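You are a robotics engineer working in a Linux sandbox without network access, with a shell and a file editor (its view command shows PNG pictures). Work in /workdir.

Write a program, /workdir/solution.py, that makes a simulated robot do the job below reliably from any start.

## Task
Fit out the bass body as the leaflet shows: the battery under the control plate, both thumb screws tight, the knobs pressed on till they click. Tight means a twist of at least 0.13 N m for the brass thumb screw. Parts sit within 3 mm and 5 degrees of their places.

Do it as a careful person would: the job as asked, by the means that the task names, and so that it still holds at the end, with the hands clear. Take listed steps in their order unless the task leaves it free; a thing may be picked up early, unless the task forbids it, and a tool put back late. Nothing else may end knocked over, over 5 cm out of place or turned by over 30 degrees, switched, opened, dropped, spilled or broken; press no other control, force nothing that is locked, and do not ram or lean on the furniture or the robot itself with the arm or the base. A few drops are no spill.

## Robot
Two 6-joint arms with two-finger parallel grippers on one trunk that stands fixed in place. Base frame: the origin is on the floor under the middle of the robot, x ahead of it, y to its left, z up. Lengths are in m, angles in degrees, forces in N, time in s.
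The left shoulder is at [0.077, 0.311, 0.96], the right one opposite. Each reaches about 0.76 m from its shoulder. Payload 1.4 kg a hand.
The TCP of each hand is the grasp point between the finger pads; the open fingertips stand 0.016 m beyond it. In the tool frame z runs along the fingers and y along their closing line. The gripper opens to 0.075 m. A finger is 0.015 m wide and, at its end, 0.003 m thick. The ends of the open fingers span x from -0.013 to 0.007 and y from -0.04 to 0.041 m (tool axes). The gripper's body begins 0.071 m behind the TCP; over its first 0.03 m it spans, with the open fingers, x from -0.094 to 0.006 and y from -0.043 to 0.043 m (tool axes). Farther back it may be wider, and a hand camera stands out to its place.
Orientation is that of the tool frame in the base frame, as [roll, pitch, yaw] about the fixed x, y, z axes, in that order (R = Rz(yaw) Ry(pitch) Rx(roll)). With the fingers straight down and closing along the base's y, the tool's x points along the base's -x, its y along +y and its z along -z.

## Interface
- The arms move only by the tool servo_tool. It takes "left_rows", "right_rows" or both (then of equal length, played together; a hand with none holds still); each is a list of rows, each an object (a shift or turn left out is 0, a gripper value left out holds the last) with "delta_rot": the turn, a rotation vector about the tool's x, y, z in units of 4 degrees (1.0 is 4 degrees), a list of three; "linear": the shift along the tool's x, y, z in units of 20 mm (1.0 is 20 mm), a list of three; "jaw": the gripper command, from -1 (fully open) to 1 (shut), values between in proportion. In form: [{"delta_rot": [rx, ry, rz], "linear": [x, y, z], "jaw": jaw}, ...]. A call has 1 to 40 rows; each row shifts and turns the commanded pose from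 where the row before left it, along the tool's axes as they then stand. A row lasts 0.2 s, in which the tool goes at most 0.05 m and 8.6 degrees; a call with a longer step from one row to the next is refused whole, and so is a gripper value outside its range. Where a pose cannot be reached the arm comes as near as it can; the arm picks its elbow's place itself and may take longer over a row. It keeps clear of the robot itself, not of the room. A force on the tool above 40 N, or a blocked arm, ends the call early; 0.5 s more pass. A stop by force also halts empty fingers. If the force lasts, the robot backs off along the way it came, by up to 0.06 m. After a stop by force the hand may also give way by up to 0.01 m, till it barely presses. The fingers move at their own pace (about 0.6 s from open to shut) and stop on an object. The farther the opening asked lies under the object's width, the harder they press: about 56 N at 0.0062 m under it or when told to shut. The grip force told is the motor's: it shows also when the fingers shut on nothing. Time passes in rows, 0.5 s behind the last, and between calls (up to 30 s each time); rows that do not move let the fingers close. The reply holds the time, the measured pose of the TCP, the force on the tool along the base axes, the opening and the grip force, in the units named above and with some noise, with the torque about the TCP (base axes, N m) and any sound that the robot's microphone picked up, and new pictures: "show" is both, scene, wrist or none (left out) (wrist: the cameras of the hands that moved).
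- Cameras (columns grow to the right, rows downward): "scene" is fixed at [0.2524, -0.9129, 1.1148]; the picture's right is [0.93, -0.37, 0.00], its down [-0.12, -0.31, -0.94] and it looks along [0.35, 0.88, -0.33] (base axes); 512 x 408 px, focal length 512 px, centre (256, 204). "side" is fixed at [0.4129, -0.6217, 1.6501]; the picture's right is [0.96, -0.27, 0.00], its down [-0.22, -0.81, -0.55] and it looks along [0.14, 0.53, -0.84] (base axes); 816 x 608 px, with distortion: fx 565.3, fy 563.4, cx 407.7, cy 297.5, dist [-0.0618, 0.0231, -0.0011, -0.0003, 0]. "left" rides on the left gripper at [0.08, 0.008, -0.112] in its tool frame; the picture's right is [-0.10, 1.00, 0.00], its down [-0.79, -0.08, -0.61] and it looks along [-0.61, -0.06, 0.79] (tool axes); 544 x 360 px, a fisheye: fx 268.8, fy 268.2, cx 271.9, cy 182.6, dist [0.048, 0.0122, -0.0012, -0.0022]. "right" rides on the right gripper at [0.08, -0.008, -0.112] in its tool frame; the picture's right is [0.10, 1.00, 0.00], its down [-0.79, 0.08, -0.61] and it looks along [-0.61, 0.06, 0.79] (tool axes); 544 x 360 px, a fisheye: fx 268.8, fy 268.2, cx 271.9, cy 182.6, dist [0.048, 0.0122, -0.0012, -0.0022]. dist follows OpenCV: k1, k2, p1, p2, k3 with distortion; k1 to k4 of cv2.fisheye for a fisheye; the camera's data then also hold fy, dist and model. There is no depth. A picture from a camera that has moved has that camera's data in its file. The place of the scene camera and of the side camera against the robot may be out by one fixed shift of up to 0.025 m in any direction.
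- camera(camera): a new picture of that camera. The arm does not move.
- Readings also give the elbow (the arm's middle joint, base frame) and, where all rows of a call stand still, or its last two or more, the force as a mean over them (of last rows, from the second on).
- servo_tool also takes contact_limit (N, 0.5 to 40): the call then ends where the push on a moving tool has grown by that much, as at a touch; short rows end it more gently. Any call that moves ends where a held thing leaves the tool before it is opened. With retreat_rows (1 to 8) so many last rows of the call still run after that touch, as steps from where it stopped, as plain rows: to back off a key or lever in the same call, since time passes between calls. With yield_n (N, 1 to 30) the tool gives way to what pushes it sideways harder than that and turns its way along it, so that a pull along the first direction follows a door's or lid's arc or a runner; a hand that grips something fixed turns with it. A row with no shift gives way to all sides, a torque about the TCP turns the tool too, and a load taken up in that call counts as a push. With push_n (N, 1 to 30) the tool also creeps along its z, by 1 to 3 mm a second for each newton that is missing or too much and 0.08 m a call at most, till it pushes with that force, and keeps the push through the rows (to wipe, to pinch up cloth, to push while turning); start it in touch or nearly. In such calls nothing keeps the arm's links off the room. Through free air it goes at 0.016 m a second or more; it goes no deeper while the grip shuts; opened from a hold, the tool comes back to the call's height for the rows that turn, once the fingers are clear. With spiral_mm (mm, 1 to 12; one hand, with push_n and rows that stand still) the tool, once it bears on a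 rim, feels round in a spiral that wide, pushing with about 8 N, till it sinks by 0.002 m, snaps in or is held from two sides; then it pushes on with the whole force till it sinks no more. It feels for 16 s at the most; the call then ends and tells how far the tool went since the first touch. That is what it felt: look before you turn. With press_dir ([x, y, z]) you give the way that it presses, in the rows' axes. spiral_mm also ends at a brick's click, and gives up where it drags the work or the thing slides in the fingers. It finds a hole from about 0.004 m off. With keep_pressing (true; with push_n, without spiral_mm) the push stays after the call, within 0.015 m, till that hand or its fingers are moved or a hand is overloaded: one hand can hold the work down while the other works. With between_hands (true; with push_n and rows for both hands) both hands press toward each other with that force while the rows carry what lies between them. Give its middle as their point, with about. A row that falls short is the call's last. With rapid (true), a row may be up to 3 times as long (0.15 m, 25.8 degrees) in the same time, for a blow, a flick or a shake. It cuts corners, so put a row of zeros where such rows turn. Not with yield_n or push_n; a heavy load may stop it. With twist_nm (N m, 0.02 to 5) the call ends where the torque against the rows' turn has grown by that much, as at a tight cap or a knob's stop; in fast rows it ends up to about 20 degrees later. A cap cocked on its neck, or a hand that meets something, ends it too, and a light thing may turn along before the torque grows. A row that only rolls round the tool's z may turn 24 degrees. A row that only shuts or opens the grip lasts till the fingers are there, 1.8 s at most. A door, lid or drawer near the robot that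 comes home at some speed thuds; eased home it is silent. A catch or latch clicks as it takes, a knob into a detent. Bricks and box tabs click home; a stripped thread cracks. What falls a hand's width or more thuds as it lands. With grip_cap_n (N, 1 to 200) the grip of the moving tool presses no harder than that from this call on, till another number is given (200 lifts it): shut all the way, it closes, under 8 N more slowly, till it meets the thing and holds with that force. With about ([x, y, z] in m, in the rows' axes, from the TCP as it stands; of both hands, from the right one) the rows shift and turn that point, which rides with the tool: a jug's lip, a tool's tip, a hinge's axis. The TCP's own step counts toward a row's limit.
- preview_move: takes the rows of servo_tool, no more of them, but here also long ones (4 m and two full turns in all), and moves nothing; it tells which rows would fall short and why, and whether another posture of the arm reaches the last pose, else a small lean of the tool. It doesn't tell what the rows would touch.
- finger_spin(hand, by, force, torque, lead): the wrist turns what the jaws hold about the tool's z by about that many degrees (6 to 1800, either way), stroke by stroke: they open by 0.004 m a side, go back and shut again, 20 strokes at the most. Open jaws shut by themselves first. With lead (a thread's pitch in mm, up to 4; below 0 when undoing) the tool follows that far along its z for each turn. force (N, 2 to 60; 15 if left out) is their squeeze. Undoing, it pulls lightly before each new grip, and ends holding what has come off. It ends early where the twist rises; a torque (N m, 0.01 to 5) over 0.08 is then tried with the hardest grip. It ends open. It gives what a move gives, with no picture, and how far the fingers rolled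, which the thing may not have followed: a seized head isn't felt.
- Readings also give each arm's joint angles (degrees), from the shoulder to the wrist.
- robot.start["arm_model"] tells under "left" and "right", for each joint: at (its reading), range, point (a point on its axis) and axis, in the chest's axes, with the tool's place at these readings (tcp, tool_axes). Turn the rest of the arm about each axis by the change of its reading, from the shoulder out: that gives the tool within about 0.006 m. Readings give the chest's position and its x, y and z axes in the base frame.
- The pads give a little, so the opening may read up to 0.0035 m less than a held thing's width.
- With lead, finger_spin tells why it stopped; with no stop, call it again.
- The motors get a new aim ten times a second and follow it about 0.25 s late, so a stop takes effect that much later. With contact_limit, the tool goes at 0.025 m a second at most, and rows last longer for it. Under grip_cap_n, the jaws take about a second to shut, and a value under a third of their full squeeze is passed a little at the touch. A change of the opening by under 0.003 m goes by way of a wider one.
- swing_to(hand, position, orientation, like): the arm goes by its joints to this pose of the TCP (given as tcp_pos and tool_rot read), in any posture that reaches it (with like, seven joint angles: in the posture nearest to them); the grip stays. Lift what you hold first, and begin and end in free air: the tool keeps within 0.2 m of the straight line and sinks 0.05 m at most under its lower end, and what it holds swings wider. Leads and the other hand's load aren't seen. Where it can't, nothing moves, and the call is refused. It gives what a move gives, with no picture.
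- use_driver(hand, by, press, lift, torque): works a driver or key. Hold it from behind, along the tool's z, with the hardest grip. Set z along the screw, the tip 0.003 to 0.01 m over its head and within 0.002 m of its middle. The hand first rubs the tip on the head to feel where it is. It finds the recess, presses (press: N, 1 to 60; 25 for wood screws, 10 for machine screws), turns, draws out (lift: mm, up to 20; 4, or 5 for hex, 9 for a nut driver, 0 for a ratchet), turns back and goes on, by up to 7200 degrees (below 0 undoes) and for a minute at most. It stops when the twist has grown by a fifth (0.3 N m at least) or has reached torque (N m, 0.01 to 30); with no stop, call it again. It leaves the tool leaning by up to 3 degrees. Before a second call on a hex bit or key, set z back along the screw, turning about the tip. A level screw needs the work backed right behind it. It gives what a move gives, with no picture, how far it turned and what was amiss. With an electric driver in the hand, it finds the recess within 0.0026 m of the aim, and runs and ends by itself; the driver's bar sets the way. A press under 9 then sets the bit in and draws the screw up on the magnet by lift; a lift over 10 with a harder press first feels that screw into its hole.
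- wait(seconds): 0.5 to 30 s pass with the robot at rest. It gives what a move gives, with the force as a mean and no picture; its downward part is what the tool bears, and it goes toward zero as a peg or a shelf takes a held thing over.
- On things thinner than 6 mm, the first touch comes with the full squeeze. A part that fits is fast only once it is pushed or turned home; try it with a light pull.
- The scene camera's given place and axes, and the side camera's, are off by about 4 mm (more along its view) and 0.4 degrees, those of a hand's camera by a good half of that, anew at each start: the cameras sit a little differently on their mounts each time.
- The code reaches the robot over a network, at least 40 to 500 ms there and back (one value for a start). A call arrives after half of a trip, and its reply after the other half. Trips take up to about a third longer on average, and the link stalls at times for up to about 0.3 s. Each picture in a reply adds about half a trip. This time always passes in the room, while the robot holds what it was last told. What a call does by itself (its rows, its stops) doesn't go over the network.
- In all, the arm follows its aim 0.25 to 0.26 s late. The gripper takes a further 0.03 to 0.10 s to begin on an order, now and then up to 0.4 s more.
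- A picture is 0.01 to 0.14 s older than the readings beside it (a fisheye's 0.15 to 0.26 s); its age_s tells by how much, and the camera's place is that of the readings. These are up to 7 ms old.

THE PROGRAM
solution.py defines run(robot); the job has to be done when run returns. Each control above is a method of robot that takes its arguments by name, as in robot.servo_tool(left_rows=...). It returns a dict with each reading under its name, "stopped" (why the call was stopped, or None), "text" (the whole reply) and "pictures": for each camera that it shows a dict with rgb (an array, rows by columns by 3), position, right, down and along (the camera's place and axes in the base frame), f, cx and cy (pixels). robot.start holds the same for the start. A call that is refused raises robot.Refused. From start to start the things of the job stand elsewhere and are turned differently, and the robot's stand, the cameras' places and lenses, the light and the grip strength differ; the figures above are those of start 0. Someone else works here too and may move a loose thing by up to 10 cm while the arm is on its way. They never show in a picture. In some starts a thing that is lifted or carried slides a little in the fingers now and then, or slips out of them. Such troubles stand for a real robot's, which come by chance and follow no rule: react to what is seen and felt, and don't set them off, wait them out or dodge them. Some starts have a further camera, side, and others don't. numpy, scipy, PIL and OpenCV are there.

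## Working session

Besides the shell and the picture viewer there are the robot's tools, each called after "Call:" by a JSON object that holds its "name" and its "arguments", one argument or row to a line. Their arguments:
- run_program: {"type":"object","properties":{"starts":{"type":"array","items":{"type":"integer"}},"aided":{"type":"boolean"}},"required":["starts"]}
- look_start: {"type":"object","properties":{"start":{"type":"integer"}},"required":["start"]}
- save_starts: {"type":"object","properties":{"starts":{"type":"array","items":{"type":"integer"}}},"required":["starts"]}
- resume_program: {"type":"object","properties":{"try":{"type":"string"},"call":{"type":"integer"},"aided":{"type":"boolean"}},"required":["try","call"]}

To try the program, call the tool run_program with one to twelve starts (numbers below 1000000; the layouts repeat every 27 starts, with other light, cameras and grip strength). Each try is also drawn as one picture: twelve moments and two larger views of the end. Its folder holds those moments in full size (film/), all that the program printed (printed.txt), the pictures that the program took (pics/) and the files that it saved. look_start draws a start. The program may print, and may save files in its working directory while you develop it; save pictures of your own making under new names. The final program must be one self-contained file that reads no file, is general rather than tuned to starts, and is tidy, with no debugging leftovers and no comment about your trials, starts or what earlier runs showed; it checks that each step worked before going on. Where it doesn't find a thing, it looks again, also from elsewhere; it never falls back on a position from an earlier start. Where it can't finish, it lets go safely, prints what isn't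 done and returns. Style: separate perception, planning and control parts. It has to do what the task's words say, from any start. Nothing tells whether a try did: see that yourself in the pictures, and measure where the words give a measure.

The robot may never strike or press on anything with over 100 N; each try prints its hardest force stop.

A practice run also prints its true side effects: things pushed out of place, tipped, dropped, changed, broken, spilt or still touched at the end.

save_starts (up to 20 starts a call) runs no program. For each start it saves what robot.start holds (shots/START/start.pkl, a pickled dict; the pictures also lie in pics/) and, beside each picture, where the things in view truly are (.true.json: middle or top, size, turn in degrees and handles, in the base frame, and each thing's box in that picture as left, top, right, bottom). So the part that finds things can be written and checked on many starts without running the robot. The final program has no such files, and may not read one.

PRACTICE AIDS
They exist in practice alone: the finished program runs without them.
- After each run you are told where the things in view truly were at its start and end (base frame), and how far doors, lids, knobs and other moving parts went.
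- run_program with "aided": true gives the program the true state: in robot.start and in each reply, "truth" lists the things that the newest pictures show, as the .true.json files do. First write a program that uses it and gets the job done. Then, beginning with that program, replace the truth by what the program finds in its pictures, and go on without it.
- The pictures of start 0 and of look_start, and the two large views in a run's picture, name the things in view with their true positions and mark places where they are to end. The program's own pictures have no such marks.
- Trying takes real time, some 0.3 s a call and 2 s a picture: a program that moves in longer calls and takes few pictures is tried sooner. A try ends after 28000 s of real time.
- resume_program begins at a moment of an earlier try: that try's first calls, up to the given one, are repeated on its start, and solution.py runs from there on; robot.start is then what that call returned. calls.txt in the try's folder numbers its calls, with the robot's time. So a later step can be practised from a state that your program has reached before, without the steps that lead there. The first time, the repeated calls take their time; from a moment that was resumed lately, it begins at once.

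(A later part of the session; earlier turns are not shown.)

View /workdir/v/a.png

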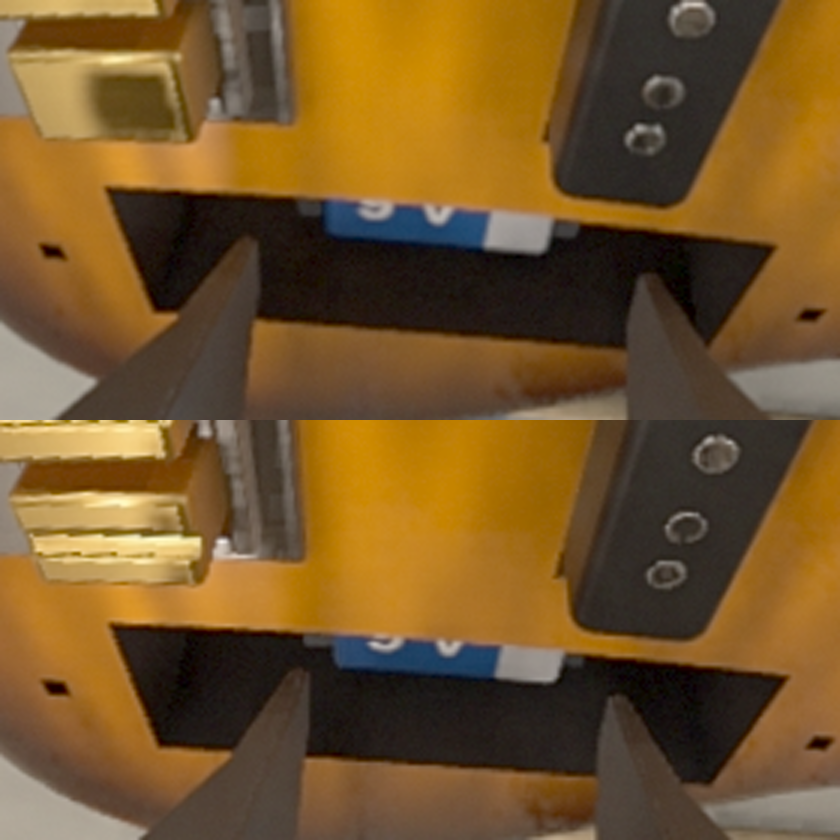

